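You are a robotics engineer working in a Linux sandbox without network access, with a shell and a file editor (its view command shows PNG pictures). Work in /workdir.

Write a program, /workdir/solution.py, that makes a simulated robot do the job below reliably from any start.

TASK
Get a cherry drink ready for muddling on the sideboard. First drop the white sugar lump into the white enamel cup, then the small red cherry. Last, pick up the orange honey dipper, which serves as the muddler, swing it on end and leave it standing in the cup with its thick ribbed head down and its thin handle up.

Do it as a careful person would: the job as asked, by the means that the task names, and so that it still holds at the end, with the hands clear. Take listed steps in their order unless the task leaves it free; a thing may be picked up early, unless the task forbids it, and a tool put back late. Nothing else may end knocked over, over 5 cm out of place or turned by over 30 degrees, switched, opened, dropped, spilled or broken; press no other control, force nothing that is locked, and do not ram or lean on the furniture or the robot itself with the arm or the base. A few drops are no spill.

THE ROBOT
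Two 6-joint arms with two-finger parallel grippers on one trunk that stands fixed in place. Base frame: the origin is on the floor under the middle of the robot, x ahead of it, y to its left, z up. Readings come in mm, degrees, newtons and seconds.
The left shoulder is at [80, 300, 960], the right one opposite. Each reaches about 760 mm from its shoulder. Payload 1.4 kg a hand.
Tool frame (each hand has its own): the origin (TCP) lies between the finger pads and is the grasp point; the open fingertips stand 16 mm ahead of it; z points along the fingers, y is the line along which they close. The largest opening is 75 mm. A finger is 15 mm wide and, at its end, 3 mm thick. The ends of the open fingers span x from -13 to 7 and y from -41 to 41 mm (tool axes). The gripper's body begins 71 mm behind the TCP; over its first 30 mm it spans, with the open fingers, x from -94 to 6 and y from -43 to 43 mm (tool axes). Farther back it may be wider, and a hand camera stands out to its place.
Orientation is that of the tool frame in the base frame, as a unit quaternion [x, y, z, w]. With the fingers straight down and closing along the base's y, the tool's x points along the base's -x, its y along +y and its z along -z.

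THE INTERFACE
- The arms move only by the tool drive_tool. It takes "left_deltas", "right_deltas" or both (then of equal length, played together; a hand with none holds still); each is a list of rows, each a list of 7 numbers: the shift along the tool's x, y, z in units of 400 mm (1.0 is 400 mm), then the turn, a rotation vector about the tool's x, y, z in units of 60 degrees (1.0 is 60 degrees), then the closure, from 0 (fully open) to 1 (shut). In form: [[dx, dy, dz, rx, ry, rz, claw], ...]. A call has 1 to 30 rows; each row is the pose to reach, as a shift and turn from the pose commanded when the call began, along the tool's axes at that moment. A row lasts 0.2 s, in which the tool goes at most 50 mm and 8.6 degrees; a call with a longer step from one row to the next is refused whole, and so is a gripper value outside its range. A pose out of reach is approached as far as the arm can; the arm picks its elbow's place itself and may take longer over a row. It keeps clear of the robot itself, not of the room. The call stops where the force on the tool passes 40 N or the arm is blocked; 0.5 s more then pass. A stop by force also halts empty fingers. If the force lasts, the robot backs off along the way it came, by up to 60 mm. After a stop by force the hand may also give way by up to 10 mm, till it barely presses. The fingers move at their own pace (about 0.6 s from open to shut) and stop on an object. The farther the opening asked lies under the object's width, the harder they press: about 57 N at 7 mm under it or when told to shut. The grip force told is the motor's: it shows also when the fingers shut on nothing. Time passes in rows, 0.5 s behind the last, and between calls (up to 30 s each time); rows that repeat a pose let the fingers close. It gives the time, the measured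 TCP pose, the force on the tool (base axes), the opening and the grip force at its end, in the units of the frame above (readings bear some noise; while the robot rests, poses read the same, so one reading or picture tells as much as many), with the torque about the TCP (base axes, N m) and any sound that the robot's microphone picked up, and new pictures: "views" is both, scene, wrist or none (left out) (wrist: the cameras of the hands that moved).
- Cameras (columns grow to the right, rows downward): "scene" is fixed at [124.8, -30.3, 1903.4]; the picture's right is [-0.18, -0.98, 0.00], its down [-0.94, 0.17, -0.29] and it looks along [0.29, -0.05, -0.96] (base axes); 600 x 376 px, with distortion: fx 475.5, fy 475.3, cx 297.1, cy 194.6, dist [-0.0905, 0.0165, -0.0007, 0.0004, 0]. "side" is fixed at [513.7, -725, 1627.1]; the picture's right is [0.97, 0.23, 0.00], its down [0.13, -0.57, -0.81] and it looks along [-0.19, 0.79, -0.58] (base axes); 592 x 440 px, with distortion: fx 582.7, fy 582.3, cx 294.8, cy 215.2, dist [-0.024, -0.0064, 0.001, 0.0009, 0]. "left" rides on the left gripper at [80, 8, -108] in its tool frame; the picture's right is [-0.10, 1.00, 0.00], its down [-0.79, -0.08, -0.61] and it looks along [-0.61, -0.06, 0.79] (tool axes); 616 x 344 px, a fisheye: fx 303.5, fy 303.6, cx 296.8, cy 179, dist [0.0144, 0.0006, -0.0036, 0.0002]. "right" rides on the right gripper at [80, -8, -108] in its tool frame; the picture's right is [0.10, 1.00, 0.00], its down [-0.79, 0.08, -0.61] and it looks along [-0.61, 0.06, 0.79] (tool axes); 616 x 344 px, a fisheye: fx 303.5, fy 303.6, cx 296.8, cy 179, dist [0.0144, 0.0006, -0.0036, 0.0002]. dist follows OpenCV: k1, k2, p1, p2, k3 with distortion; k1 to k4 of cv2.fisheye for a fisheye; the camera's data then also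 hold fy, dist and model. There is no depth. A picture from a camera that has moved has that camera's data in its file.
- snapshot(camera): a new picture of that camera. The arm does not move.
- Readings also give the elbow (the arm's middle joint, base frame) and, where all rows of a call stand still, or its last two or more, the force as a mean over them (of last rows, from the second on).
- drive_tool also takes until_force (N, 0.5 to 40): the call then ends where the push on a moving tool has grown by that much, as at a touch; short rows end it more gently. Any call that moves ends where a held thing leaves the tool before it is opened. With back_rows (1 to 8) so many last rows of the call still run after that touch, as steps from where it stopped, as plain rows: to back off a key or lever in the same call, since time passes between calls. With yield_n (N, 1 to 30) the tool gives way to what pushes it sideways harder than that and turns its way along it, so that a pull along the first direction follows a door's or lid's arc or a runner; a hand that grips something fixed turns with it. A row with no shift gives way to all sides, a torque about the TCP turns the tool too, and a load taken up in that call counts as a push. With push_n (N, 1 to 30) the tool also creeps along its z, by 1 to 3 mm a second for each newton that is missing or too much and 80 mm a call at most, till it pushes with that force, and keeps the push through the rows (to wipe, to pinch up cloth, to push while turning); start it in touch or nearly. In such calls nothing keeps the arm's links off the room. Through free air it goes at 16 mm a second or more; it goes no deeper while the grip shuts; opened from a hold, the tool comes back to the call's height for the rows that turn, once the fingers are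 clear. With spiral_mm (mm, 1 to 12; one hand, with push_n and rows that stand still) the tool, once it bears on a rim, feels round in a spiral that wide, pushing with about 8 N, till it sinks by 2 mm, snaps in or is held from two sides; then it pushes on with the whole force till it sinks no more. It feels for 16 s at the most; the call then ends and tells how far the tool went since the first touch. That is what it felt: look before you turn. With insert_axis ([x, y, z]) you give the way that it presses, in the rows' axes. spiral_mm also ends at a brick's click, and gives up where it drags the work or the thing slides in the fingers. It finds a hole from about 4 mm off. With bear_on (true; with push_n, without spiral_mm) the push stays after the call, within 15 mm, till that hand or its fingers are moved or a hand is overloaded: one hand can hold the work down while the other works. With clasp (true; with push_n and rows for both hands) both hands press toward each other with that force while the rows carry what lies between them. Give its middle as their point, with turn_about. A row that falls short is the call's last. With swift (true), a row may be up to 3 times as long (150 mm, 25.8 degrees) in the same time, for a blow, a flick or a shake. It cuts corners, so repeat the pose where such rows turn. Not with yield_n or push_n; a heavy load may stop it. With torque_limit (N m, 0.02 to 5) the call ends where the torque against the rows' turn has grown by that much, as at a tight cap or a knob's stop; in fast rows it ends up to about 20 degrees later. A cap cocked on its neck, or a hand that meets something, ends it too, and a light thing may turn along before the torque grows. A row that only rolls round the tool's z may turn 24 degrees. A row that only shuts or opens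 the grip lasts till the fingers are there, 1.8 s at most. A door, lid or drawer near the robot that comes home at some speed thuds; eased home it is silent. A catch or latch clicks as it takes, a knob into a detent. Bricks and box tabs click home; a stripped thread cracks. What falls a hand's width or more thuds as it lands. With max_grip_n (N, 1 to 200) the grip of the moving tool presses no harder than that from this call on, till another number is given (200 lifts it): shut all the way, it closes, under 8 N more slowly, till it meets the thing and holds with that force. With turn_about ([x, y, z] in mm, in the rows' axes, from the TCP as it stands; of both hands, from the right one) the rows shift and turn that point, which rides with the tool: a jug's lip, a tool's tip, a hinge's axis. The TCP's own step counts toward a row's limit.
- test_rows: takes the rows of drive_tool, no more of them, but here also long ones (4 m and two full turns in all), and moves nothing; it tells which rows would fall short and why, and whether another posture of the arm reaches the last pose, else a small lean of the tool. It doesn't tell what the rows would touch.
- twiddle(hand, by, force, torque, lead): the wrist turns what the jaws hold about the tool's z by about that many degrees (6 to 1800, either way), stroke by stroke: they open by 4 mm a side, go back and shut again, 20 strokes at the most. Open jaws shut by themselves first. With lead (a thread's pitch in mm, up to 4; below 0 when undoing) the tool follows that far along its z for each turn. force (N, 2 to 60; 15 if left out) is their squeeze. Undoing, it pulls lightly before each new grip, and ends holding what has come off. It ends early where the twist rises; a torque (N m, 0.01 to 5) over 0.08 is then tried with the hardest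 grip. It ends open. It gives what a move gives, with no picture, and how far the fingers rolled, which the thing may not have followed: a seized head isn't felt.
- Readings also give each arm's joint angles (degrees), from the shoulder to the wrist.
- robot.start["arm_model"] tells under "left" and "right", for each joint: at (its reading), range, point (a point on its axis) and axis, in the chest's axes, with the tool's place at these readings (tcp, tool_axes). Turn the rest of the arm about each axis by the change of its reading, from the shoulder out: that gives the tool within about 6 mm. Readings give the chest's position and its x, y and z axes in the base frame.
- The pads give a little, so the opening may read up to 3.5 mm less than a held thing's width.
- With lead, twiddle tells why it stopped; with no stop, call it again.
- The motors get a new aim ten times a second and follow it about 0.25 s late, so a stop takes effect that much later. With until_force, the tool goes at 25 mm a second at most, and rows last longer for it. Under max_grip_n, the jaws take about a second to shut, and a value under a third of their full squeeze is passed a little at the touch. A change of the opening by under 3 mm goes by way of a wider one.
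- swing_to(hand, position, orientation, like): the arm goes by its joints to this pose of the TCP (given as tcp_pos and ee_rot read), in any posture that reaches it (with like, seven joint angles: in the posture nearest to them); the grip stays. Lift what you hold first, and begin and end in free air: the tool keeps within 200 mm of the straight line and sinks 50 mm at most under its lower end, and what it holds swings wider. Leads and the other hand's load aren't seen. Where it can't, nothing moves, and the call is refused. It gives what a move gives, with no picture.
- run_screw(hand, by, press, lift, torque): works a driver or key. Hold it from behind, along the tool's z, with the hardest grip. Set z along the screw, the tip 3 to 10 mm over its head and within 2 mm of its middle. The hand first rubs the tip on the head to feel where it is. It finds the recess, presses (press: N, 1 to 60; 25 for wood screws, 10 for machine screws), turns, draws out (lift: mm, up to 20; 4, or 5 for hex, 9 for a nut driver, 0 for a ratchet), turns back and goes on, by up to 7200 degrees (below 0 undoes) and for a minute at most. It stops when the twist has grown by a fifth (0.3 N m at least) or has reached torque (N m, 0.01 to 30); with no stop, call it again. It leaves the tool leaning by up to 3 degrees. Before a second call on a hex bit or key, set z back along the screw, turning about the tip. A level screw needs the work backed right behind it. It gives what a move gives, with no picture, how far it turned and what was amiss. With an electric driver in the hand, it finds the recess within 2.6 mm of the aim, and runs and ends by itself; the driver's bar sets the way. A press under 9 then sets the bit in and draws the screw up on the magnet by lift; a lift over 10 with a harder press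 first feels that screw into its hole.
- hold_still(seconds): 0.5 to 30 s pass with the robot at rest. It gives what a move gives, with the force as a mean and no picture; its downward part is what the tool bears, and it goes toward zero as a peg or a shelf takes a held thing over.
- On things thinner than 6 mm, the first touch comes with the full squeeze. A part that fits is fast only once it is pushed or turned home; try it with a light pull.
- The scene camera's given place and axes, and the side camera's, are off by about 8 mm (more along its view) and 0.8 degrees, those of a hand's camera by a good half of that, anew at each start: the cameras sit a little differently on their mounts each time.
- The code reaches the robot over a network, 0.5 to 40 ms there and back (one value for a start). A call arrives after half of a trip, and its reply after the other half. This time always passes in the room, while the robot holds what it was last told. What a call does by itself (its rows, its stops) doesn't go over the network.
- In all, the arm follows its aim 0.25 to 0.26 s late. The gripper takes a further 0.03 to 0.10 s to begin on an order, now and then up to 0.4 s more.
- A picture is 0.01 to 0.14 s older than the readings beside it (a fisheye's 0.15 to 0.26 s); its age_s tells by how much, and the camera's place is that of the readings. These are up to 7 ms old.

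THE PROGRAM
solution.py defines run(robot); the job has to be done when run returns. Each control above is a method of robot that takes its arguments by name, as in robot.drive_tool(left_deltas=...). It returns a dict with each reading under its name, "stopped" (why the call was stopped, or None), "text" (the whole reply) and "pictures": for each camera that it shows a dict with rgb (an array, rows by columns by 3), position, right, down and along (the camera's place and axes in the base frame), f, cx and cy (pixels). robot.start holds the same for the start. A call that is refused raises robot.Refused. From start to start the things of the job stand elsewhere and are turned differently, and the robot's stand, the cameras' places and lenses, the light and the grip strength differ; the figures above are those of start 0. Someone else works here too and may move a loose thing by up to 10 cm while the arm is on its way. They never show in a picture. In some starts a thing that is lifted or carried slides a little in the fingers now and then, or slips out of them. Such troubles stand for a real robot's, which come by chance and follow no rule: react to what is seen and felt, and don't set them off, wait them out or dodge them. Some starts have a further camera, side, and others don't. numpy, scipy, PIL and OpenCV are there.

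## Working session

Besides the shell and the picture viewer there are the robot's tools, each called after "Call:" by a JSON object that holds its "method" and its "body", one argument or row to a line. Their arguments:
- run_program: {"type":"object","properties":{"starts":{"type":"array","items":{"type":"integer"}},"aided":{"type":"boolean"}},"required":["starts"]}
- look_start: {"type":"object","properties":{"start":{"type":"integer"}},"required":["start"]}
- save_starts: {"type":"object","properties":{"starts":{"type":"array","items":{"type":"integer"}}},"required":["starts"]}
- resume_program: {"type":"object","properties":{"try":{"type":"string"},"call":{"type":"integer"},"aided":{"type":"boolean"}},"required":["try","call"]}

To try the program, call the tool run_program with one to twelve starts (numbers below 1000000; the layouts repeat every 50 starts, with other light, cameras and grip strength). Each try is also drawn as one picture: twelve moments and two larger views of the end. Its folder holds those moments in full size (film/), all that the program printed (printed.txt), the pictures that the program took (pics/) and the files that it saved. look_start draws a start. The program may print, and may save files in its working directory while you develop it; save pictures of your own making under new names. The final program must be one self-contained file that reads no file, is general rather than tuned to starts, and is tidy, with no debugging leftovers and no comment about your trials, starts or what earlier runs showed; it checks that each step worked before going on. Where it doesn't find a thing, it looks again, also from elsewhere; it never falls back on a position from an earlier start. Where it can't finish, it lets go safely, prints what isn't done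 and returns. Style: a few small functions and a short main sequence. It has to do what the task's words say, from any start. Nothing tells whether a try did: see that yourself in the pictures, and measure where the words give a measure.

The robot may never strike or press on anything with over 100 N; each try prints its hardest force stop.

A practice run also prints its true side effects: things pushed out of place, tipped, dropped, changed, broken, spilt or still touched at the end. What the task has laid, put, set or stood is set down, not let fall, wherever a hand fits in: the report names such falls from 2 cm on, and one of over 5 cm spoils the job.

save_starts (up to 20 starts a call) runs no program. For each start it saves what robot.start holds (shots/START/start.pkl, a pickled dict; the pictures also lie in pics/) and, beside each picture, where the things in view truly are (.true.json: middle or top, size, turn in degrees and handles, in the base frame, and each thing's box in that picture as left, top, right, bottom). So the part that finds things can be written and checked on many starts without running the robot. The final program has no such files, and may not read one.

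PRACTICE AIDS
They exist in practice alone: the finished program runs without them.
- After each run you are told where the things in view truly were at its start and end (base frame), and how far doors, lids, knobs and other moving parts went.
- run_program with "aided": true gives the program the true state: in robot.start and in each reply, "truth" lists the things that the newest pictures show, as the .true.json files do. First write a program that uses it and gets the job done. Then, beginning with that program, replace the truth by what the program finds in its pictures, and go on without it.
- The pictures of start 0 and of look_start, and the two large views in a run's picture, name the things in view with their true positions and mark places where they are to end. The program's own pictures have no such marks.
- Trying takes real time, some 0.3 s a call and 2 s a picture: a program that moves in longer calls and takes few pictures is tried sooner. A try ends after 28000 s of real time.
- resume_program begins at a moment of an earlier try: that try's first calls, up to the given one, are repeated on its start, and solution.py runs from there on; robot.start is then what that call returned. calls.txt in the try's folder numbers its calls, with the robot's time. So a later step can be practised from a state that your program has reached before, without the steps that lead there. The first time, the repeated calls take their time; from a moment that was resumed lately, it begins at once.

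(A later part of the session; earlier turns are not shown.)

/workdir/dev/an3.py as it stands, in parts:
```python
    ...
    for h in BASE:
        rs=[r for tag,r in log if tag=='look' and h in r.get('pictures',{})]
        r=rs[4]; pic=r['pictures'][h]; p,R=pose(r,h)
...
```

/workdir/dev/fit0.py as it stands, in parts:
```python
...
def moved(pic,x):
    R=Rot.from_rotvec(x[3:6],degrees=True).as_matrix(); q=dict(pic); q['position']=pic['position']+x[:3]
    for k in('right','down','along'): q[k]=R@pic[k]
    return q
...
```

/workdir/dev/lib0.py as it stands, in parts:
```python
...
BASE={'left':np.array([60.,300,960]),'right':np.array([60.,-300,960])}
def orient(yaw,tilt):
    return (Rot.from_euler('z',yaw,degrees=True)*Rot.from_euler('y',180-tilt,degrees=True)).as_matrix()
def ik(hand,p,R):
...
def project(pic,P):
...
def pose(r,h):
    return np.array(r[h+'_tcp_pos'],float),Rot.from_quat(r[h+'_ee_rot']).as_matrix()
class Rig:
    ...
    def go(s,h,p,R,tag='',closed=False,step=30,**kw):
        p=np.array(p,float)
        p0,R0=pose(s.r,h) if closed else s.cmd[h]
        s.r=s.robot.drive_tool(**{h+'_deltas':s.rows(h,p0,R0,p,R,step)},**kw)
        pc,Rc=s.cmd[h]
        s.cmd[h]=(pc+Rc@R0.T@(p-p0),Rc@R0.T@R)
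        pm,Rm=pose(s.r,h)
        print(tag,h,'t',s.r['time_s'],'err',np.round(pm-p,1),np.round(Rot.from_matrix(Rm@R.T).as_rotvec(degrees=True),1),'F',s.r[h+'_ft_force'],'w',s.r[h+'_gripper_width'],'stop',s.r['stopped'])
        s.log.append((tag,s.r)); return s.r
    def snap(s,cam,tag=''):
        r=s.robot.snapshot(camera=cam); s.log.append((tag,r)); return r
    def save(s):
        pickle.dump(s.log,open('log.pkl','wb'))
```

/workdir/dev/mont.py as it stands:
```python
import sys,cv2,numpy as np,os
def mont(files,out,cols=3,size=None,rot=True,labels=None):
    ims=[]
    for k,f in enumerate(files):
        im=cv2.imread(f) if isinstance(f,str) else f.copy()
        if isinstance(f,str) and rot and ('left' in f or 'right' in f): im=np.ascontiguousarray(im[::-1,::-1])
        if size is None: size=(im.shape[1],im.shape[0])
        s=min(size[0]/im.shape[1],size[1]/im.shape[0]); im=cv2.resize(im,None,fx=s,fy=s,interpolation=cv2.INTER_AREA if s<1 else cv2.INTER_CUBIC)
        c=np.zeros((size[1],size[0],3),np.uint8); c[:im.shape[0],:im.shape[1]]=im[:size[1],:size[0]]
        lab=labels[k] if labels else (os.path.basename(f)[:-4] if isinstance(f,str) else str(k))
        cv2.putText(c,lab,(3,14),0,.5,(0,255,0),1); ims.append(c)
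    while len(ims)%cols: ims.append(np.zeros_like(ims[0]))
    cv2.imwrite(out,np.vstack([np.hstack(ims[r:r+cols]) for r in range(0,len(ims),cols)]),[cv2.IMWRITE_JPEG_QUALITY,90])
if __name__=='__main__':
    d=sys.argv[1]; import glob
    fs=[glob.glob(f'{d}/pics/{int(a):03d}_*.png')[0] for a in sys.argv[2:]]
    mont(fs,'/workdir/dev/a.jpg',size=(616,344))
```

View /workdir/dev/a.jpg

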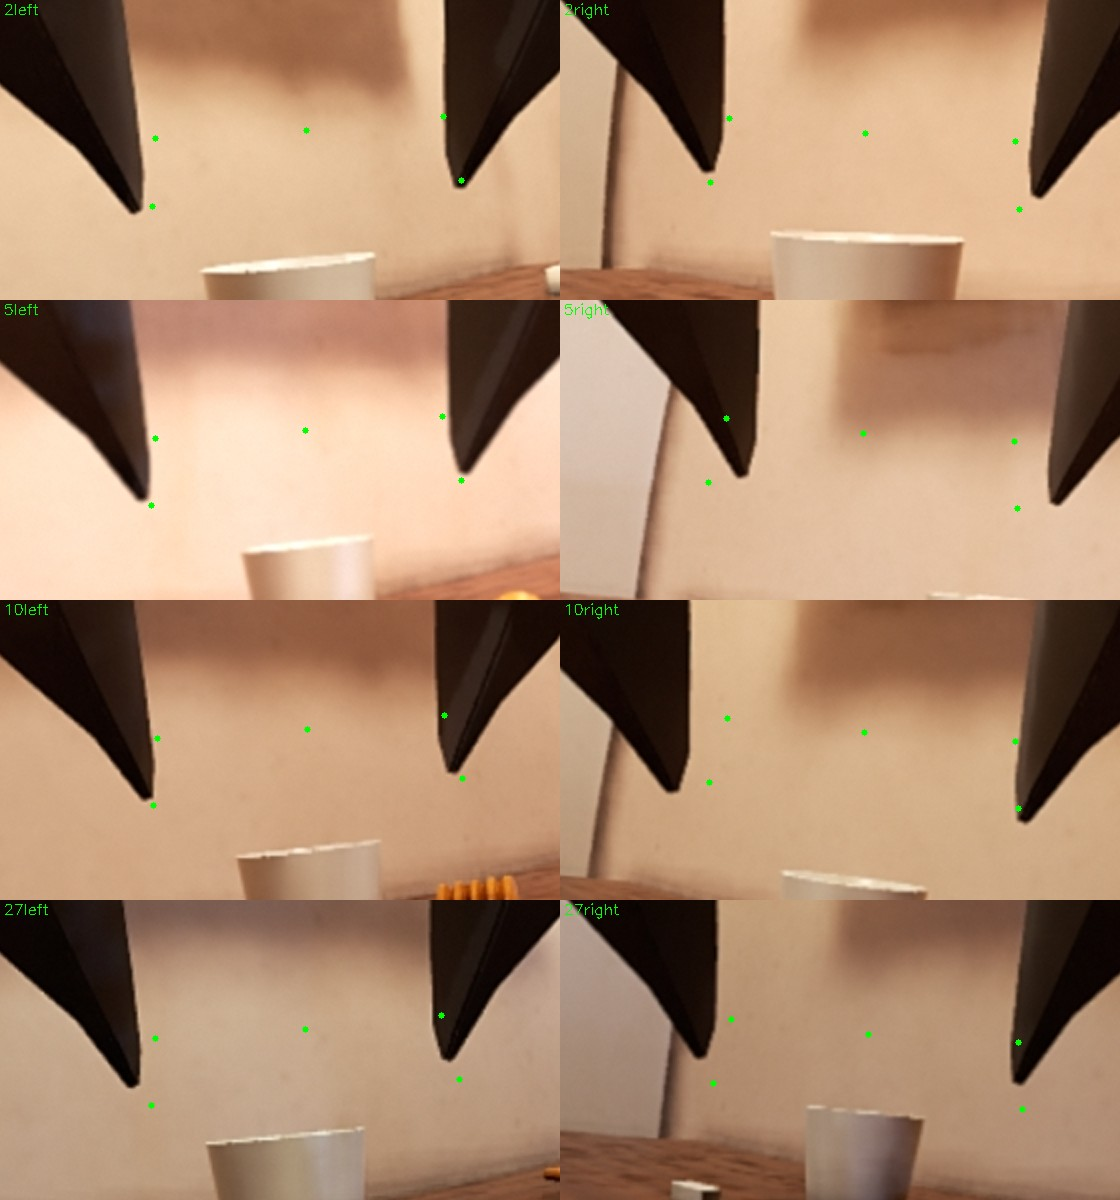

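```bash
cd /workdir; sed -i 's/^        print(tag,h,/        if 0: print(tag,h,/' dev/lib0.py; cat > dev/e3.py <<'E'
def run(robot):
    g=Rig(robot)
    for h in BASE:
        p,R=pose(g.r,h); g.go(h,[p[0],p[1],max(p[2],1020)],R,'up')
    g.go('right',[380,-250,1060],orient(0,55),'a')
    g.go('right',[380,-250,1060],orient(0,55),'calR',views='wrist')
    g.go('left',[430,250,1060],orient(0,55),'a')
    for c in (0,.5,.9):
        g.grip['left']=c
        g.go('left',[430,250,1060],orient(0,55),'a')
        g.go('left',[430,250,1060],orient(0,55),'calL',views='wrist')
    g.grip['left']=1
    print(ik('left',np.array([470,-60,1040]),orient(-80,50)),ik('right',np.array([370,-80,1080]),orient(15,52)))
    g.go('left',[470,-60,1040],orient(-80,50),'a')
    g.go('right',[370,-100,1080],orient(15,52),'a')
    g.go('right',[370,-100,1080],orient(15,52),'v',views='wrist')
    g.go('right',[370,-60,1100],orient(15,52),'a')
    g.go('right',[370,-60,1100],orient(15,52),'v',views='wrist')
    g.go('right',[300,-0,1110],orient(15,52),'a')
    g.go('right',[300,-0,1110],orient(15,52),'v',views='wrist')
    g.grip['left']=.6
    g.go('left',[450,0,1040],orient(-30,50),'a')
    g.go('right',[400,-150,1080],orient(60,52),'a')
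    g.go('right',[400,-150,1080],orient(60,52),'v',views='wrist')
    g.snap('side')
    g.save()
E
python3 - <<'E'
import sys; sys.path.insert(0,'/workdir/dev')
from lib0 import *
for h,p,o in (('left',[470,-60,1040],(-80,50)),('right',[370,-60,1100],(15,52)),('right',[300,0,1110],(15,52)),('left',[450,0,1040],(-30,50)),('right',[400,-150,1080],(60,52))): print(np.round(ik(h,np.array(p,float),orient(*o))))
E
sed -i "/g.go('right',\[300,-0,1110\]/d; s/    g.grip\['left'\]=.6/    g.go('right',[330,-200,1080],orient(15,52),'a'); g.grip['left']=.6/" dev/e3.py
cat dev/lib0.py dev/e3.py > solution.py
```

```text
[-34.  38.  50.  53. -34.  34.]
[ 45.  -4.  94.  43. -24.  20.]
[ 63.  -0.  86.  54. -36.  34.]
[-39.  14.  86.  30.   7.  -6.]
[ 12.  -5.  97.  47.  36. -35.]
```

Call:
{"method": "run_program", "body": {
  "starts": [10]
}}

```text
start 10: the program ran to its end; ended at 28 s after 21 calls; force stops 0; side effects: none; picture: runs/005_start10/film.png
truly, at the start (base frame, mm): sugar lump middle [386.0, 160.0, 896.0], turned 116.0 degrees; enamel cup middle [583.0, 18.0, 925.0], turned -64.0 degrees; cherry middle [483.0, 107.0, 900.0], turned -72.0 degrees; honey dipper middle [604.0, -93.0, 906.0], turned 40.0 degrees; boiled potato dish middle [496.0, -340.0, 902.0], turned -90.0 degrees; boiled potato middle [496.0, -340.0, 913.0], turned 99.0 degrees; right sideboard drawer middle [488.0, -320.0, 774.0], slid to 0.0 (shut 0.0, open 256.0); left sideboard drawer middle [488.0, 220.0, 774.0], slid to 0.0 (shut 0.0, open 256.0); boiled potato middle [556.0, -340.0, 913.0], turned 81.0 degrees; ricer saucer middle [513.0, -490.0, 910.0], turned -90.0 degrees; potato ricer middle [529.0, -490.0, 983.0], turned -90.0 degrees
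truly, at the end (base frame, mm): sugar lump middle [386.0, 160.0, 896.0], turned 116.0 degrees; enamel cup middle [583.0, 18.0, 925.0], turned -64.0 degrees; cherry middle [483.0, 107.0, 900.0], turned -72.0 degrees; honey dipper middle [604.0, -93.0, 906.0], turned 40.0 degrees; boiled potato middle [436.0, -340.0, 913.0], turned 72.0 degrees; boiled potato middle [496.0, -340.0, 913.0], turned 99.0 degrees; boiled potato dish middle [496.0, -340.0, 902.0], turned -90.0 degrees; boiled potato middle [556.0, -340.0, 913.0], turned 81.0 degrees; left sideboard drawer middle [488.0, 220.0, 774.0], slid to 0.0 (shut 0.0, open 256.0); right sideboard drawer middle [488.0, -320.0, 774.0], slid to 0.0 (shut 0.0, open 256.0); potato ricer middle [529.0, -490.0, 983.0], turned -90.0 degrees; ricer saucer middle [513.0, -490.0, 910.0], turned -90.0 degrees; star anise drawer middle [704.0, -165.0, 1358.0], slid to 0.0 (shut 0.0, open 98.0); cinnamon drawer middle [704.0, -50.0, 1358.0], slid to 0.0 (shut 0.0, open 98.0); nutmeg drawer middle [704.0, 65.0, 1358.0], slid to 0.0 (shut 0.0, open 98.0); potato ricer lever middle [621.0, -490.0, 1211.0], turned to 98.0 degrees (shut 0.0, open 98.0)
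truly, parts that move: right sideboard drawer slides from 0 (shut) to 256 (open) mm: 0 at the start, 0 to 0 on the way, 0 at the end; left sideboard drawer slides from 0 (shut) to 256 (open) mm: 0 at the start, 0 to 0 on the way, 0 at the end; potato ricer lever turns from 0 (shut) to 98 (open) degrees: 98 at the start, 98 to 98 on the way, 98 at the end; vanilla drawer slides from 0 (shut) to 98 (open) mm: 0 at the start, 0 to 0 on the way, 0 at the end; star anise drawer slides from 0 (shut) to 98 (open) mm: 0 at the start, 0 to 0 on the way, 0 at the end; bay leaf drawer slides from 0 (shut) to 98 (open) mm: 0 at the start, 0 to 0 on the way, 0 at the end; cinnamon drawer slides from 0 (shut) to 98 (open) mm: 0 at the start, 0 to 0 on the way, 0 at the end; nutmeg drawer slides from 0 (shut) to 98 (open) mm: 0 at the start, 0 to 0 on the way, 0 at the end
[-33.76423441  38.1352885   49.52018625  52.84484484 -33.58897577
  33.86677983] [ 42.63278575  -8.41449732 101.94894829  37.8737692  -21.43723653
  17.86458546]
```

```bash
cd /workdir; ls runs/005_start10/pics/*.png | tail -9; python3 - <<'E'
import sys,glob; sys.path.insert(0,'/workdir/dev')
from mont import *
fs=sorted(glob.glob('/workdir/runs/005_start10/pics/*.png'))[-4:]
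mont(fs,'/workdir/dev/a.jpg',cols=2,size=(924,516))
E
```

```text
runs/005_start10/pics/000_side.png
runs/005_start10/pics/005_right.png
runs/005_start10/pics/008_left.png
runs/005_start10/pics/011_left.png
runs/005_start10/pics/013_left.png
runs/005_start10/pics/017_right.png
runs/005_start10/pics/019_right.png
runs/005_start10/pics/024_right.png
runs/005_start10/pics/026_side.png
```

View /workdir/dev/a.jpg

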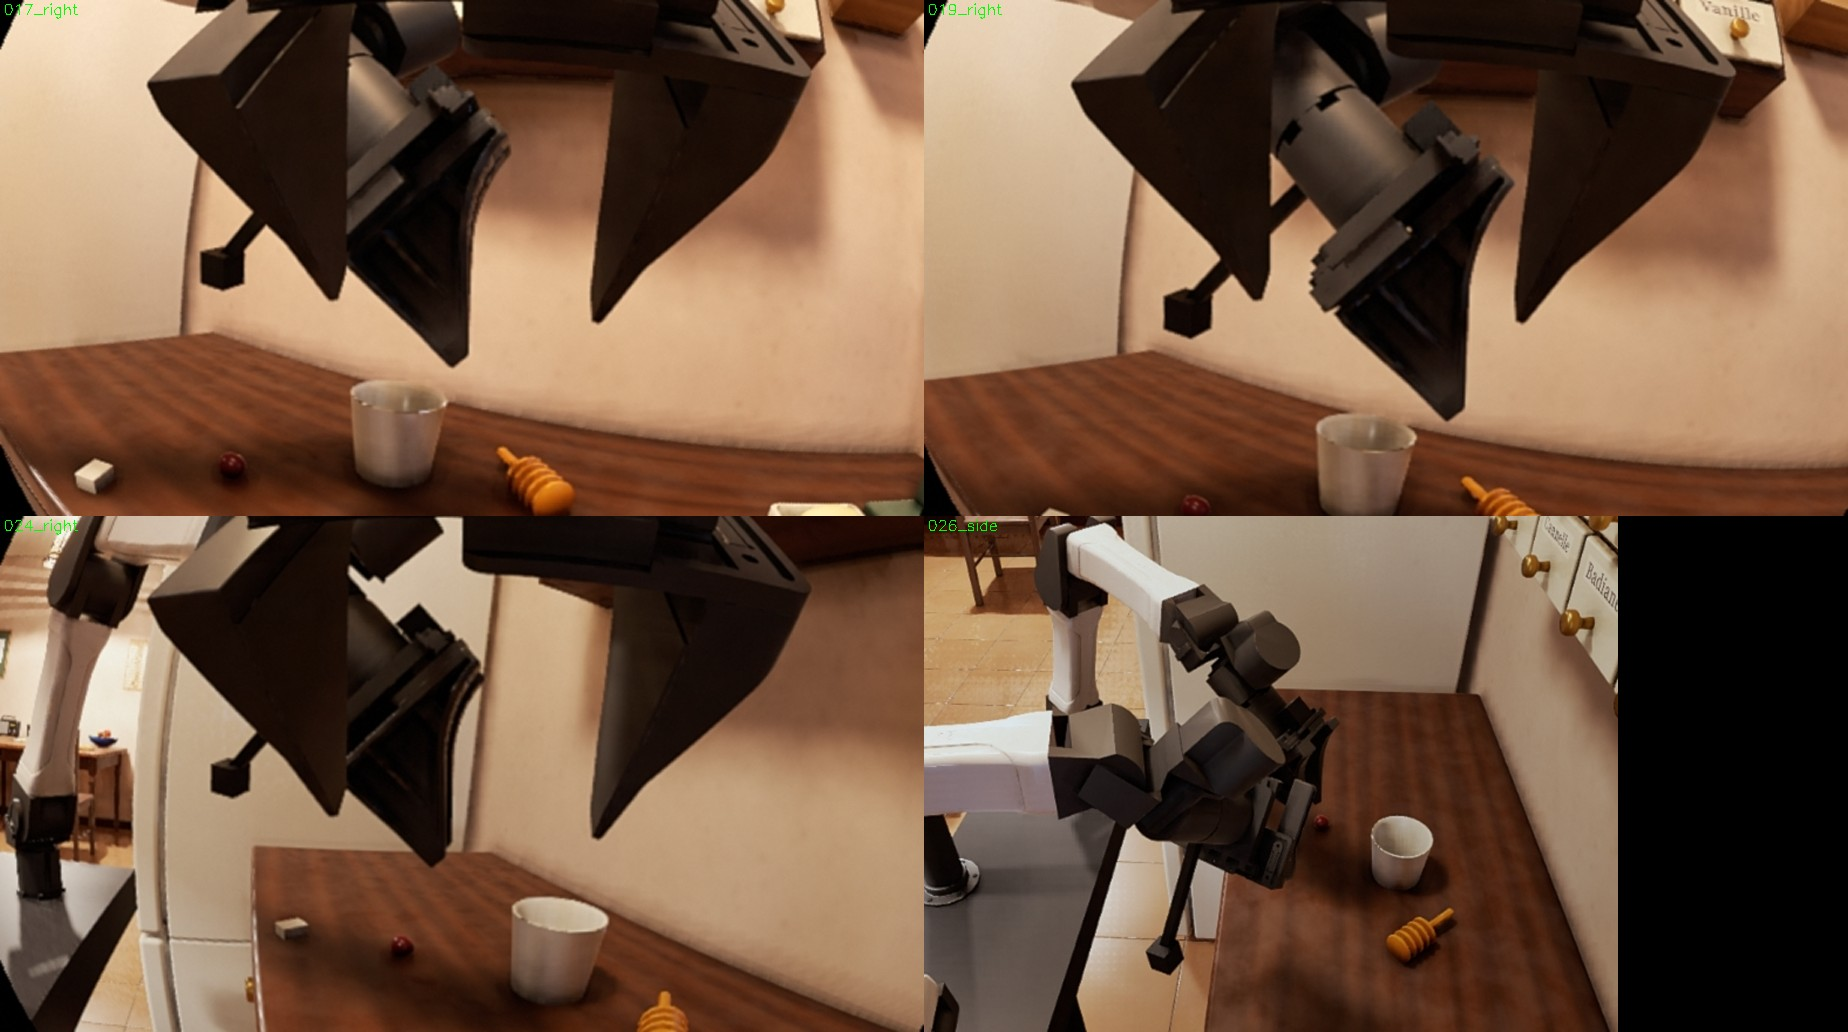

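```bash
cd /workdir; cat > dev/an4.py <<'E'
from fit0 import *
from mont import mont
log=pickle.load(open('runs/005_start10/log.pkl','rb'))
def tips(pic):
    g=cv2.GaussianBlur(pic['rgb'][...,1].astype(np.float32),(0,0),.7)
    return g
ims=[]
for tag,r in log:
    if tag=='v' and len(ims)<2:
        pic=dict(r['pictures']['right']); p,R=pose(r,'left'); pr,Rr=pose(r,'right')
        pic['position']=pic['position']+Rr@np.array([-11.8,-.4,7.7])
        xs,zs=np.meshgrid(np.arange(-130,120,.3),np.arange(-190,50,.3))
        uv=project(pic,p+xs[...,None]*R[:,0]+zs[...,None]*R[:,2]).astype(np.float32)
        im=cv2.remap((255*(pic['rgb'][...,::-1]/255)**.55).astype(np.uint8),uv[...,0],uv[...,1],cv2.INTER_CUBIC)
        for x in range(-120,120,20): cv2.line(im,(int((x+130)/.3),0),(int((x+130)/.3),900),(0,255,0) if x==0 else (0,130,0),1); cv2.putText(im,str(x),(int((x+130)/.3),790),0,.4,(255,0,0))
        for z in range(-180,50,20): cv2.line(im,(0,int((z+190)/.3)),(900,int((z+190)/.3)),(0,255,0) if z==0 else (0,130,0),1); cv2.putText(im,str(z),(0,int((z+190)/.3)),0,.4,(255,0,0))
        ims.append(im)
mont(ims,'dev/a.jpg',cols=2)
E
python3 dev/an4.py
```

```text
(no output)
```

View /workdir/dev/a.jpg

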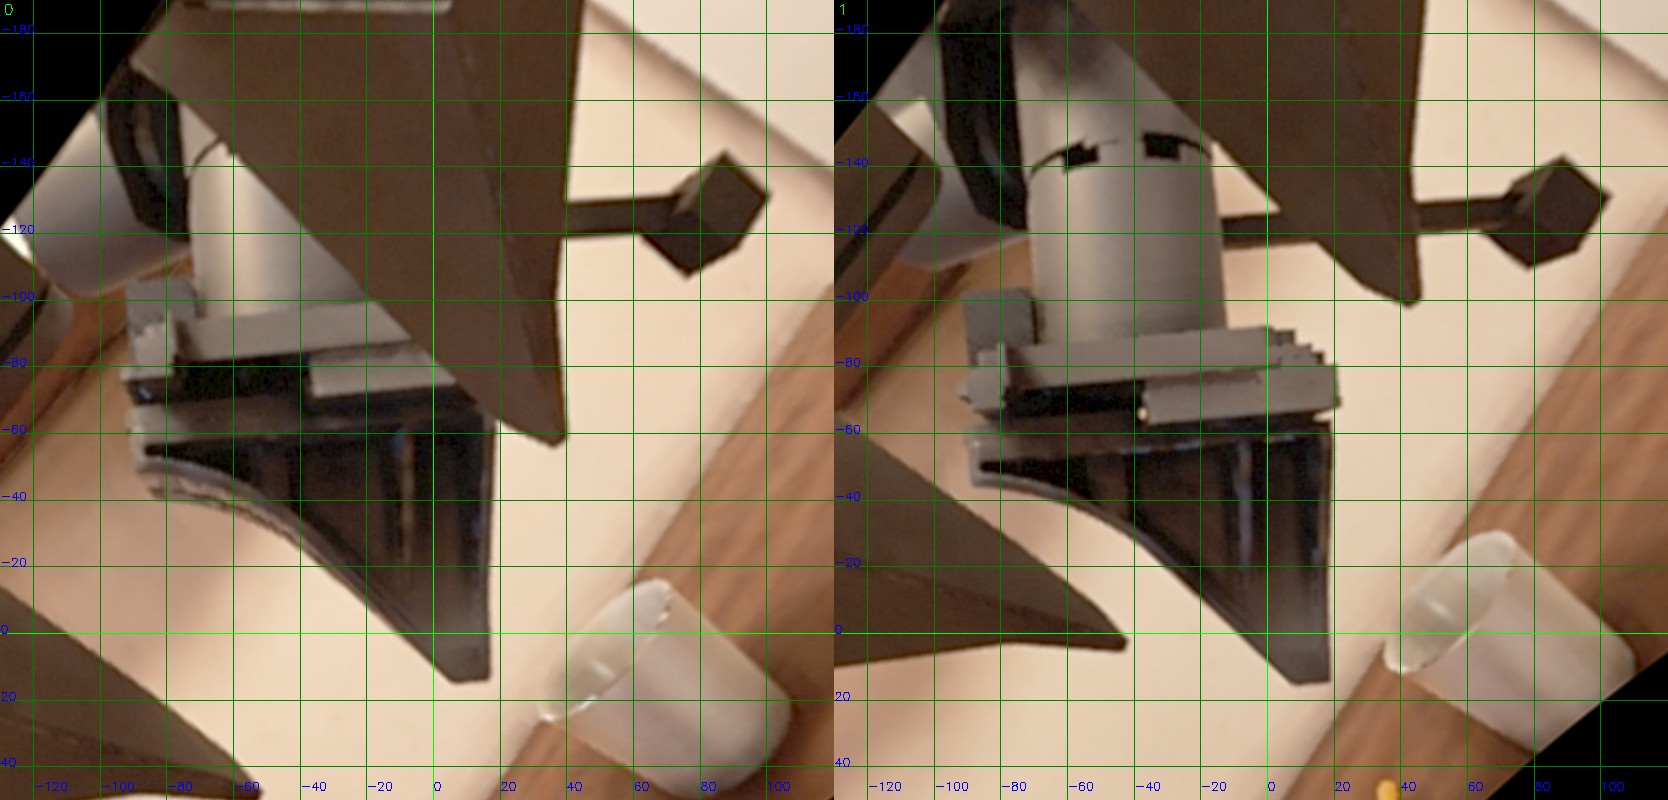

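```bash
cd /workdir
cat > dev/p1_geo.py <<'E'
"""Drop the sugar lump and the cherry into the cup, then stand the honey dipper in it, head down.

Units are mm, degrees and newtons. A pose is a 4x4 matrix in the base frame, and most
functions take whole arrays of poses. The arms and cameras are not quite where they are
read, so a Kalman filter learns their errors along with the places of the things.
"""
from collections import namedtuple

import cv2
import numpy as np
from scipy.ndimage import gaussian_filter1d, map_coordinates
from scipy.optimize import least_squares
from scipy.spatial.transform import Rotation

SUGAR, CHERRY, CUP, DIPPER = "sugar lump", "cherry", "cup", "honey dipper"
HANDS = ("left", "right")
SIDE = {"left": 1, "right": -1}
UP = np.array([0.0, 0.0, 1.0])
TABLE, FLOOR, RIM = 890.0, 897.0, 960.0  # heights of the sideboard and of the cup's floor and rim
WORK_AREA = np.array([[290.0, -450.0], [880.0, 450.0]])


# ---------------------------------------------------------------- poses and kinematics

def shift(x=0.0, y=0.0, z=0.0):
    xyz = np.stack(np.broadcast_arrays(x, y, z), -1)
    pose = np.tile(np.eye(4), xyz.shape[:-1] + (1, 1))
    pose[..., :3, 3] = xyz
    return pose


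def turn(axis, degrees):
    a = np.radians(degrees)
    i, j = {"x": (1, 2), "y": (2, 0), "z": (0, 1)}[axis]
    pose = np.tile(np.eye(4), np.shape(a) + (1, 1))
    pose[..., i, i] = pose[..., j, j] = np.cos(a)
    pose[..., j, i], pose[..., i, j] = np.sin(a), -np.sin(a)
    return pose


def placed(pose, position):
    """The pose's orientation at another position."""
    out = shift(*np.moveaxis(np.asarray(position, float), -1, 0)) @ pose
    out[..., :3, 3] = position
    return out


def nudged(pose, change):
    """The pose shifted by change[:3] and turned about its origin by the rotation vector change[3:]."""
    out = pose.copy()
    out[:3, :3] = Rotation.from_rotvec(change[3:], degrees=True).as_matrix() @ pose[:3, :3]
    out[:3, 3] += change[:3]
    return out


def difference(start, end):
    """The change that nudges one pose into another."""
    spin = Rotation.from_matrix(end[:3, :3] @ start[:3, :3].T).as_rotvec(degrees=True)
    return np.r_[end[:3, 3] - start[:3, 3], spin]


def apply(pose, points):
    return np.asarray(points, float) @ np.swapaxes(pose[..., :3, :3], -1, -2) + pose[..., None, :3, 3]


def grid(*axes):
    return [a.ravel() for a in np.meshgrid(*axes, indexing="ij")]


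def heading(vector):
    return np.degrees(np.arctan2(vector[..., 1], vector[..., 0]))


def wrapped(degrees, period=360):
    return (degrees + period / 2) % period - period / 2


def attitude(yaw, tilt, bank=0.0):
    """A hand facing `yaw`, its fingers swung forward from straight down by `tilt`."""
    return turn("z", yaw) @ turn("x", bank) @ turn("y", 180 - np.asarray(tilt))


UPPER_ARM, FOREARM, WRIST = 264.0, 252.3, 74.0
WRIST_TO_TCP = shift(44, 0, 166)
JOINT_RANGE = np.array([[-100, -60, 4, -74, -88, -118], [100, 110, 161, 101.7, 88, 118]])


def arm_base(hand):
    return np.array([60.0, 300.0 * SIDE[hand], 960.0])


def pose_at(hand, joints):
    base, shoulder, elbow, pitch, yaw, roll = np.moveaxis(joints, -1, 0)
    return (shift(*arm_base(hand)) @ turn("z", base) @ shift(20) @ turn("y", shoulder) @ shift(z=UPPER_ARM)
            @ turn("y", elbow) @ shift(z=FOREARM) @ turn("y", pitch) @ shift(z=WRIST)
            @ turn("x", yaw) @ turn("z", roll) @ WRIST_TO_TCP)


def joints_for(hand, pose):
    """Joint angles for a pose. Beyond reach, the elbow comes out straight."""
    wrist = shift(*-arm_base(hand)) @ pose @ np.linalg.inv(WRIST_TO_TCP)
    base = heading(wrist[..., :3, 3])
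    w = turn("z", -base) @ wrist
    pitch = np.arctan2(w[..., 0, 2], w[..., 2, 2]) % (2 * np.pi)
    out, up = w[..., 0, 3] - 20 - WRIST * np.sin(pitch), w[..., 2, 3] - WRIST * np.cos(pitch)
    elbow = np.arccos(np.clip((out**2 + up**2 - UPPER_ARM**2 - FOREARM**2) / (2 * UPPER_ARM * FOREARM), -1, 1))
    shoulder = np.arctan2(out, up) - np.arctan2(FOREARM * np.sin(elbow), UPPER_ARM + FOREARM * np.cos(elbow))
    yaw, roll = -np.arcsin(np.clip(w[..., 1, 2], -1, 1)), np.arctan2(w[..., 1, 0], w[..., 1, 1])
    return np.degrees(np.stack([np.radians(base), shoulder, elbow, pitch - shoulder - elbow, yaw, roll], -1))


# ---------------------------------------------------------------- shapes

def rings(*sections):
    """Points on ellipses round the z axis, each given as (radius in x, radius in y, z)."""
    a = np.radians(np.arange(0, 360, 12))
    return np.vstack([np.c_[rx * np.cos(a), ry * np.sin(a), np.full(len(a), z)] for rx, ry, z in sections])


def box(xs, ys, zs):
    return np.stack(grid(xs, ys, zs), -1).astype(float)


def chain(*corners, step=7):
    """Points along the lines from corner to corner."""
    corners = np.array(corners, float)
    return np.vstack([np.linspace(a, b, int(np.linalg.norm(b - a) / step) + 2) for a, b in zip(corners, corners[1:])])


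HEAD, HANDLE = 26.0, 74.0  # from the middle of the dipper's head to the head's faces, and to the handle's end
SHAPES = {  # convex parts
    SUGAR: [box([-9, 9], [-13.5, 13.5], [-6, 6])],
    CHERRY: [rings(*[(11.2 * np.cos(a), 11.2 * np.cos(a), 10.5 * np.sin(a)) for a in np.linspace(-1.4, 1.4, 13)])],
    CUP: [rings((32, 32, -35), (39.7, 39.7, 35))],
    DIPPER: [rings((16.4, 14, -HEAD), (16.4, 14, HEAD)), rings((4.8, 4.8, HEAD), (4.8, 4.8, HANDLE))],
}
POSTURES = {  # the ways a thing can rest on the sideboard
    SUGAR: [turn("z", a) @ lie for lie in (np.eye(4), turn("y", 90), turn("x", 90)) for a in range(0, 180, 15)],
    CHERRY: [np.eye(4)],
    CUP: [np.eye(4)],
    DIPPER: [turn("z", a) @ turn("y", 90) for a in range(0, 360, 10)],
}


def resting_height(name, pose):
    return TABLE - np.min(SHAPES[name][0] @ pose[2, :3])


def finger(side, opening):
    """Points along the edges of one finger, in the tool frame."""
    pad = chain((6, 0, -68), (6, 0, 16), (-5, 0, 16), (-58, 0, -36), (-97, 0, -52), (-97, 0, -68))
    back = chain((6, 26, -68), (6, 26, -55), (6, 7, -3), (6, 3, 16), (-5, 3, 16), (-58, 12, -40), (-97, 20, -55))
    return (np.vstack([pad, back]) + [0, opening / 2, 0]) * [1, side, 1]


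PALM = box(np.linspace(-94, 6, 7), np.linspace(-45, 45, 7), [-69, -100])
CAMERA_MOUNT = {hand: np.array([80.0, 8.0 * SIDE[hand], -108.0]) for hand in HANDS}
FINGERTIP = np.array([5.5, 1.7, 15.5])  # the corner that a hand's camera sees outermost, from the pad's plane


def hand_points(hand, opening):
    """Points all over a hand, its camera and its wrist, in the tool frame."""
    camera = apply(shift(*CAMERA_MOUNT[hand]) @ turn("y", -37.5), box([-12, 12], [-13, 13], [-24, 0]))
    rod = chain(camera.mean(0), (-15, 0, -120), step=12)
    wrist = rings((32, 32, -130), (45, 45, -170), (55, 55, -240))[::3] + [-44, 0, 0]
    return np.vstack([finger(1, opening), finger(-1, opening), PALM, camera, rod, wrist])

E
cat > dev/p2_see.py <<'E'

# ---------------------------------------------------------------- pictures

Sighting = namedtuple("Sighting", "pose spread support")


class View:
    """A picture, with the pose its camera truly had and a mask of what the robot hides."""

    def __init__(self, picture, pose):
        self.pose, self.fisheye = pose, picture["model"] == "fisheye"
        self.matrix = np.array([[picture["f"], 0, picture["cx"]], [0, picture["fy"], picture["cy"]], [0, 0, 1.0]])
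        self.dist = np.array(picture["dist"], float)
        self.rgb = picture["rgb"].astype(np.float32)
        self.hidden = np.zeros(self.rgb.shape[:2], np.uint8)
        r, g, b = cv2.split(np.log(cv2.GaussianBlur(self.rgb, (0, 0), 0.7) + 4))
        self.wood = (r - g > 0.36) & (r > 3.3)
        pale, red = 1.4 * g - r, r + b - 2 * g
        self.likeness = {SUGAR: pale, CUP: pale, CHERRY: red, DIPPER: 0.3 * g - red}

    def pixels(self, points):
        local = apply(np.linalg.inv(self.pose), points)
        local[..., 2] = np.maximum(local[..., 2], 0.4 * np.hypot(local[..., 0], local[..., 1]) + 1e-6)
        lens = cv2.fisheye if self.fisheye else cv2
        uv = lens.projectPoints(local.reshape(-1, 1, 3), np.zeros(3), np.zeros(3), self.matrix, self.dist)[0]
        return uv.reshape(local.shape[:-1] + (2,))

    def rays(self, uv):
        lens = cv2.fisheye if self.fisheye else cv2
        flat = lens.undistortPoints(np.reshape(uv, (-1, 1, 2)).astype(float), self.matrix, self.dist)[:, 0]
        rays = np.c_[flat, np.ones(len(flat))] @ self.pose[:3, :3].T
        return rays / np.linalg.norm(rays, axis=1, keepdims=True)

    def at_height(self, uv, z):
        rays = self.rays(uv)
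        return self.pose[:3, 3] + rays * (z - self.pose[2, 3]) / np.minimum(rays[:, 2:], -1e-6)

    def hide(self, points):
        hull = cv2.convexHull(self.pixels(points).round().astype(np.int32))
        cv2.fillConvexPoly(self.hidden, hull, 1)
        cv2.polylines(self.hidden, [hull], True, 1, 7)

    def shows(self, uv):
        return sample(1 - self.hidden, uv, 0) > 0


def sample(image, uv, order=1):
    return map_coordinates(image, [uv[..., 1], uv[..., 0]], order=order, mode="nearest" if order else "constant")


def outline(view, name, pose):
    """Points on a thing's silhouette: in its own frame, in the picture, and their outward normals."""
    parts = [view.pixels(apply(pose, part)).astype(np.float32) for part in SHAPES[name]]
    hulls = [cv2.convexHull(uv, returnPoints=False)[:, 0] for uv in parts]
    rows = []
    for part, uv, hull in zip(SHAPES[name], parts, hulls):
        loop = np.r_[hull, hull[0]]
        sides = np.diff(uv[loop], axis=0)
        along = np.r_[0, np.cumsum(np.linalg.norm(sides, axis=1) + 1e-6)]
        stops = np.linspace(0, along[-1], int(np.clip(along[-1] / 2.5, 20, 70)), endpoint=False)
        points = np.stack([np.interp(stops, along, column) for column in part[loop].T], -1)
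        sides = (sides / np.diff(along)[:, None])[np.searchsorted(along, stops, "right") - 1]
        others = [u[h] for u, h in zip(parts, hulls) if u is not uv]
        for point, pixel, side in zip(points, view.pixels(apply(pose, points)), sides):
            if all(cv2.pointPolygonTest(other, tuple(pixel), True) < -1 for other in others):
                rows.append([*point, *pixel, side[1], -side[0]])
    return np.split(np.reshape(rows, (-1, 7)), [3, 5], axis=1)


def slide(view, name, pose, radius):
    """Slide a silhouette over the picture to where it stands out most; gives that contrast and pose."""
    _, uv, normals = outline(view, name, pose)
    steps = np.linspace(-radius, radius, 2 * int(np.clip(radius / 2, 3, 25)) + 1)
    shifts = np.stack(grid(steps, steps), -1)
    spots, across = uv + shifts[:, None], normals * np.clip(np.ptp(uv, axis=0).max() / 20, 1.5, 4)
    fall = sample(view.likeness[name], spots - across) - sample(view.likeness[name], spots + across)
    contrast = (np.clip(fall, -0.6, 0.6) * view.shows(spots)).mean(1)
    ray = view.rays(view.pixels([pose[:3, 3]]) + shifts[contrast.argmax()])[0]
    return contrast.max(), placed(pose, view.pose[:3, 3] + ray * np.linalg.norm(pose[:3, 3] - view.pose[:3, 3]))


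def edges(view, name, uv, normals, reach):
    """The thing's edge along each normal, and whether there is one."""
    offsets = np.arange(-reach - 2.5, reach + 2.6, 0.5)
    lines = uv[:, None] + offsets[:, None] * normals[:, None]
    colours = np.stack([sample(channel, lines) for channel in cv2.split(view.rgb)], -1)
    slope = np.linalg.norm(gaussian_filter1d(colours, 1.6, axis=1, order=1), axis=2)[:, 4:-4]
    likeness = sample(view.likeness[name], lines)
    fall = np.clip(likeness[:, :-8] - likeness[:, 8:], 0, 0.6)
    best = (np.sqrt(slope) * fall).argmax(1)
    weights = slope * (abs(np.arange(slope.shape[1]) - best[:, None]) <= 3)
    weights = np.maximum(weights - weights.max(1, keepdims=True) / 2, 1e-9)
    found = uv + normals * (weights @ offsets[4:-4] / weights.sum(1))[:, None]
    return found, (fall[np.arange(len(uv)), best] > 0.2) & view.shows(found + 2 * normals)


def align(view, name, pose, freedom):
    """Fit a silhouette to the edges. Each row of `freedom` is a likely change of the pose."""
    x = np.zeros(len(freedom))
    for reach in (6, 3, 2):
        points, uv, normals = outline(view, name, nudged(pose, x @ freedom))
        found, good = edges(view, name, uv, normals, reach)
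        if good.sum() < 10:
            return None

        def misfit(x):
            moved = view.pixels(apply(nudged(pose, x @ freedom), points[good]))
            return np.r_[((moved - found[good]) * normals[good]).sum(1), x]

        fit = least_squares(misfit, x, loss="cauchy", f_scale=max(1, reach / 3), max_nfev=12)
        x = fit.x
    close = abs(fit.fun[:good.sum()]) < 1.2
    slopes = fit.jac[:good.sum()][close]
    spread = freedom[:, :3].T @ np.linalg.inv(slopes.T @ slopes * 8 / len(uv) + np.eye(len(x)) / 4) @ freedom[:, :3]
    return Sighting(nudged(pose, x @ freedom), spread + 0.3 * np.eye(3), close.sum() / max(view.shows(uv).sum(), len(uv) / 2))


def match(view, name, poses, radius):
    """The best fit of a thing that rests on the sideboard, begun near one of these poses."""
    pose = max((slide(view, name, pose, radius) for pose in poses), key=lambda result: result[0])[1]
    loose = 0.06 * np.linalg.norm(pose[:3, 3] - view.pose[:3, 3])
    freedom = np.diag([loose, loose, loose, 0, 0, 20.0 * (len(POSTURES[name]) > 1)])
    return align(view, name, pose, freedom[freedom.any(1)])


def blobs(view, name):
    """Places on the sideboard where a patch has about the colour and size of the thing."""
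    likeness, posture = view.likeness[name], POSTURES[name][0]
    plain = np.median(likeness[view.wood]) if view.wood.any() else 0.0
    places = []
    for level in (0.35, 0.55, 0.8):
        mask = (likeness > plain + level) & (view.hidden == 0)
        _, _, stats, centres = cv2.connectedComponentsWithStats(mask.astype(np.uint8))
        for area, place in zip(stats[1:, 4], view.at_height(centres, resting_height(name, posture))[1:]):
            if area < 8 or (place[:2] < WORK_AREA[0]).any() or (place[:2] > WORK_AREA[1]).any():
                continue
            shape = view.pixels(apply(placed(posture, place), SHAPES[name][0])).astype(np.float32)
            new = all(np.linalg.norm(place - other) > 8 for other in places)
            if new and 0.3 < area / (cv2.contourArea(cv2.convexHull(shape)) + 1) < 2.2:
                places.append(place)
    return places


def on_wood(view, name, pose):
    """The share of a thing's surroundings in the picture that is bare wood."""
    _, uv, normals = outline(view, name, pose)
    around = uv + normals * np.clip(np.ptp(uv, axis=0).max() / 4, 4, 12)
    return sample(view.wood.astype(np.uint8), around, 0).sum() / max(view.shows(around).sum(), 1)


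def detect(view, name):
    """Search the whole picture for a thing."""
    found = []
    for place in blobs(view, name):
        if on_wood(view, name, placed(POSTURES[name][0], place)) > 0.25:
            seen = match(view, name, [placed(posture, place) for posture in POSTURES[name]], 5)
            if seen and seen.support > 0.5:
                found.append((seen.support + on_wood(view, name, seen.pose), seen))
    return max(found, key=lambda pair: pair[0])[1] if found else None


def fingertip_offset(view, tips):
    """How far the camera must be shifted for these fingertips to lie where the picture has them."""
    green, seen = view.rgb[..., 1], []
    for u, v in view.pixels(tips):
        window = cv2.getRectSubPix(green, (81, 71), (u, v))
        window = cv2.resize(window, None, fx=4, fy=4, interpolation=cv2.INTER_CUBIC)
        dark, light = np.percentile(window, [3, 70])
        _, labels, stats, _ = cv2.connectedComponentsWithStats((window < (dark + light) / 2).astype(np.uint8))
        if light < 2 * dark or len(stats) < 2:
            return None
        rows, columns = np.nonzero(labels == 1 + stats[1:, 4].argmax())
        seen.append([u - 40.4 + columns[rows < rows.min() + 6].mean() / 4, v - 35.5 + rows.min() / 4])
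    fit = least_squares(lambda offset: (view.pixels(tips - offset) - seen).ravel(), np.zeros(3))
    return fit.x if abs(fit.fun).max() < 3 and np.linalg.norm(fit.x) < 25 else None

E
cat > dev/t_det.py <<'E'
import sys,json,pickle,time; sys.path.insert(0,'/workdir/dev')
exec(open('/workdir/dev/p1_geo.py').read()+open('/workdir/dev/p2_see.py').read())
NM={'sugar lump':SUGAR,'cherry':CHERRY,'enamel cup':CUP,'honey dipper':DIPPER}
def campose(p):
    T=np.eye(4); T[:3,:3]=np.c_[p['right'],p['down'],p['along']]; T[:3,3]=p['position']; return T
def true_pose(t):
    n=NM[t['name']]; T=shift(*t['centre'])@turn('z',t['yaw'])
    return T@turn('y',90)@shift(z=HEAD-50) if n==DIPPER else T
if __name__=='__main__':
  t0=time.time(); stats={}
  for i in range(40):
    s=pickle.load(open(f'shots/{i}/start.pkl','rb'))
    for c in('scene','side'):
        p=s['pictures'][c]; v=View(p,campose(p))
        for t in json.load(open(f'shots/{i}/pics/000_{c}.true.json'))['things']:
            if t['name'] not in NM: continue
            n=NM[t['name']]; T=true_pose(t); seen=detect(v,n)
            if seen is None: print(i,c,n,'MISSED'); continue
            pos=v.at_height(v.pixels([seen.pose[:3,3]]),T[2,3])[0]; e=np.linalg.norm(pos-T[:3,3])
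            dy=wrapped(heading(seen.pose[:3,2])-t['yaw']) if n==DIPPER else wrapped(heading(seen.pose[:3,1])-t['yaw']-90,180) if n==SUGAR else 0
            rr=np.linalg.norm(seen.pose[:3,3]-v.pose[:3,3])/np.linalg.norm(T[:3,3]-v.pose[:3,3])
            flat=n!=SUGAR or abs(seen.pose[2,2])>.9
            stats.setdefault(n,[]).append((e,abs(dy),seen.support,rr,flat))
            if e>40 or abs(dy)>15: print(i,c,n,'err',e.round(),round(dy),seen.support.round(2),flat)
  np.set_printoptions(precision=2,suppress=True)
  for n,v in stats.items(): print(n,len(v),'\n',np.percentile(np.array(v,float),[0,10,50,90,100],0))
  print(time.time()-t0)
E
python3 - <<'E'
exec(open('/workdir/dev/p1_geo.py').read())
q=np.array([[10,20,70,40,15,-30.],[-30,5,100,-20,-50,100]]); print(joints_for('left',pose_at('left',q)))
print(pose_at('left',np.array([0.12,4.85,87.45-13.73,87.72+13.73,-.41,.27])).round(3))
E
python3 dev/t_det.py
```

```text
[[ 10.  20.  70.  40.  15. -30.]
 [-30.   5. 100. -20. -50. 100.]]
[[-1.000000e+00  3.000000e-03 -0.000000e+00  3.055300e+02]
 [ 3.000000e-03  1.000000e+00  7.000000e-03  3.019090e+02]
 [ 0.000000e+00  7.000000e-03 -1.000000e+00  1.033074e+03]
 [ 0.000000e+00  0.000000e+00  0.000000e+00  1.000000e+00]]
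0 side sugar lump err 343.0 7 0.85 True
0 side cherry err 163.0 0 0.7 True
1 scene honey dipper err 198.0 164 1.0 True
3 side sugar lump err 316.0 -60 0.8 False
11 side sugar lump err 207.0 80 0.71 False
12 side honey dipper MISSED
13 side sugar lump err 308.0 51 0.81 False
17 side honey dipper MISSED
21 side cherry err 485.0 0 0.85 True
24 side cup MISSED
26 side cherry err 507.0 0 0.75 True
26 side honey dipper MISSED
28 side honey dipper err 331.0 47 0.64 True
29 side sugar lump err 327.0 -86 0.62 False
34 side cherry err 466.0 0 1.0 True
35 side honey dipper err 493.0 -153 0.59 True
sugar lump 80 
 [[  1.42   0.05   0.62   0.56   0.  ]
 [  4.07   0.31   0.8    1.01   0.9 ]
 [ 11.55   1.16   1.     1.05   1.  ]
 [ 27.25   7.2    1.     1.14   1.  ]
 [343.12  85.52   1.     2.51   1.  ]]
cup 79 
 [[ 2.43  0.    0.71  0.97  1.  ]
 [ 3.53  0.    0.89  0.98  1.  ]
 [ 9.36  0.    0.96  0.99  1.  ]
 [17.62  0.    1.    1.    1.  ]
 [30.69  0.    1.    1.01  1.  ]]
cherry 80 
 [[  1.31   0.     0.55   0.9    1.  ]
 [  4.08   0.     0.75   0.99   1.  ]
 [ 10.     0.     0.9    1.25   1.  ]
 [ 22.32   0.     1.     1.66   1.  ]
 [507.17   0.     1.     2.31   1.  ]]
honey dipper 77 
 [[  0.89   0.01   0.55   0.85   1.  ]
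 [  2.25   0.19   0.64   1.     1.  ]
 [  9.73   0.75   0.82   1.02   1.  ]
 [ 21.42   2.47   0.95   1.11   1.  ]
 [493.26 163.98   1.     1.64   1.  ]]
89.7509753704071
```

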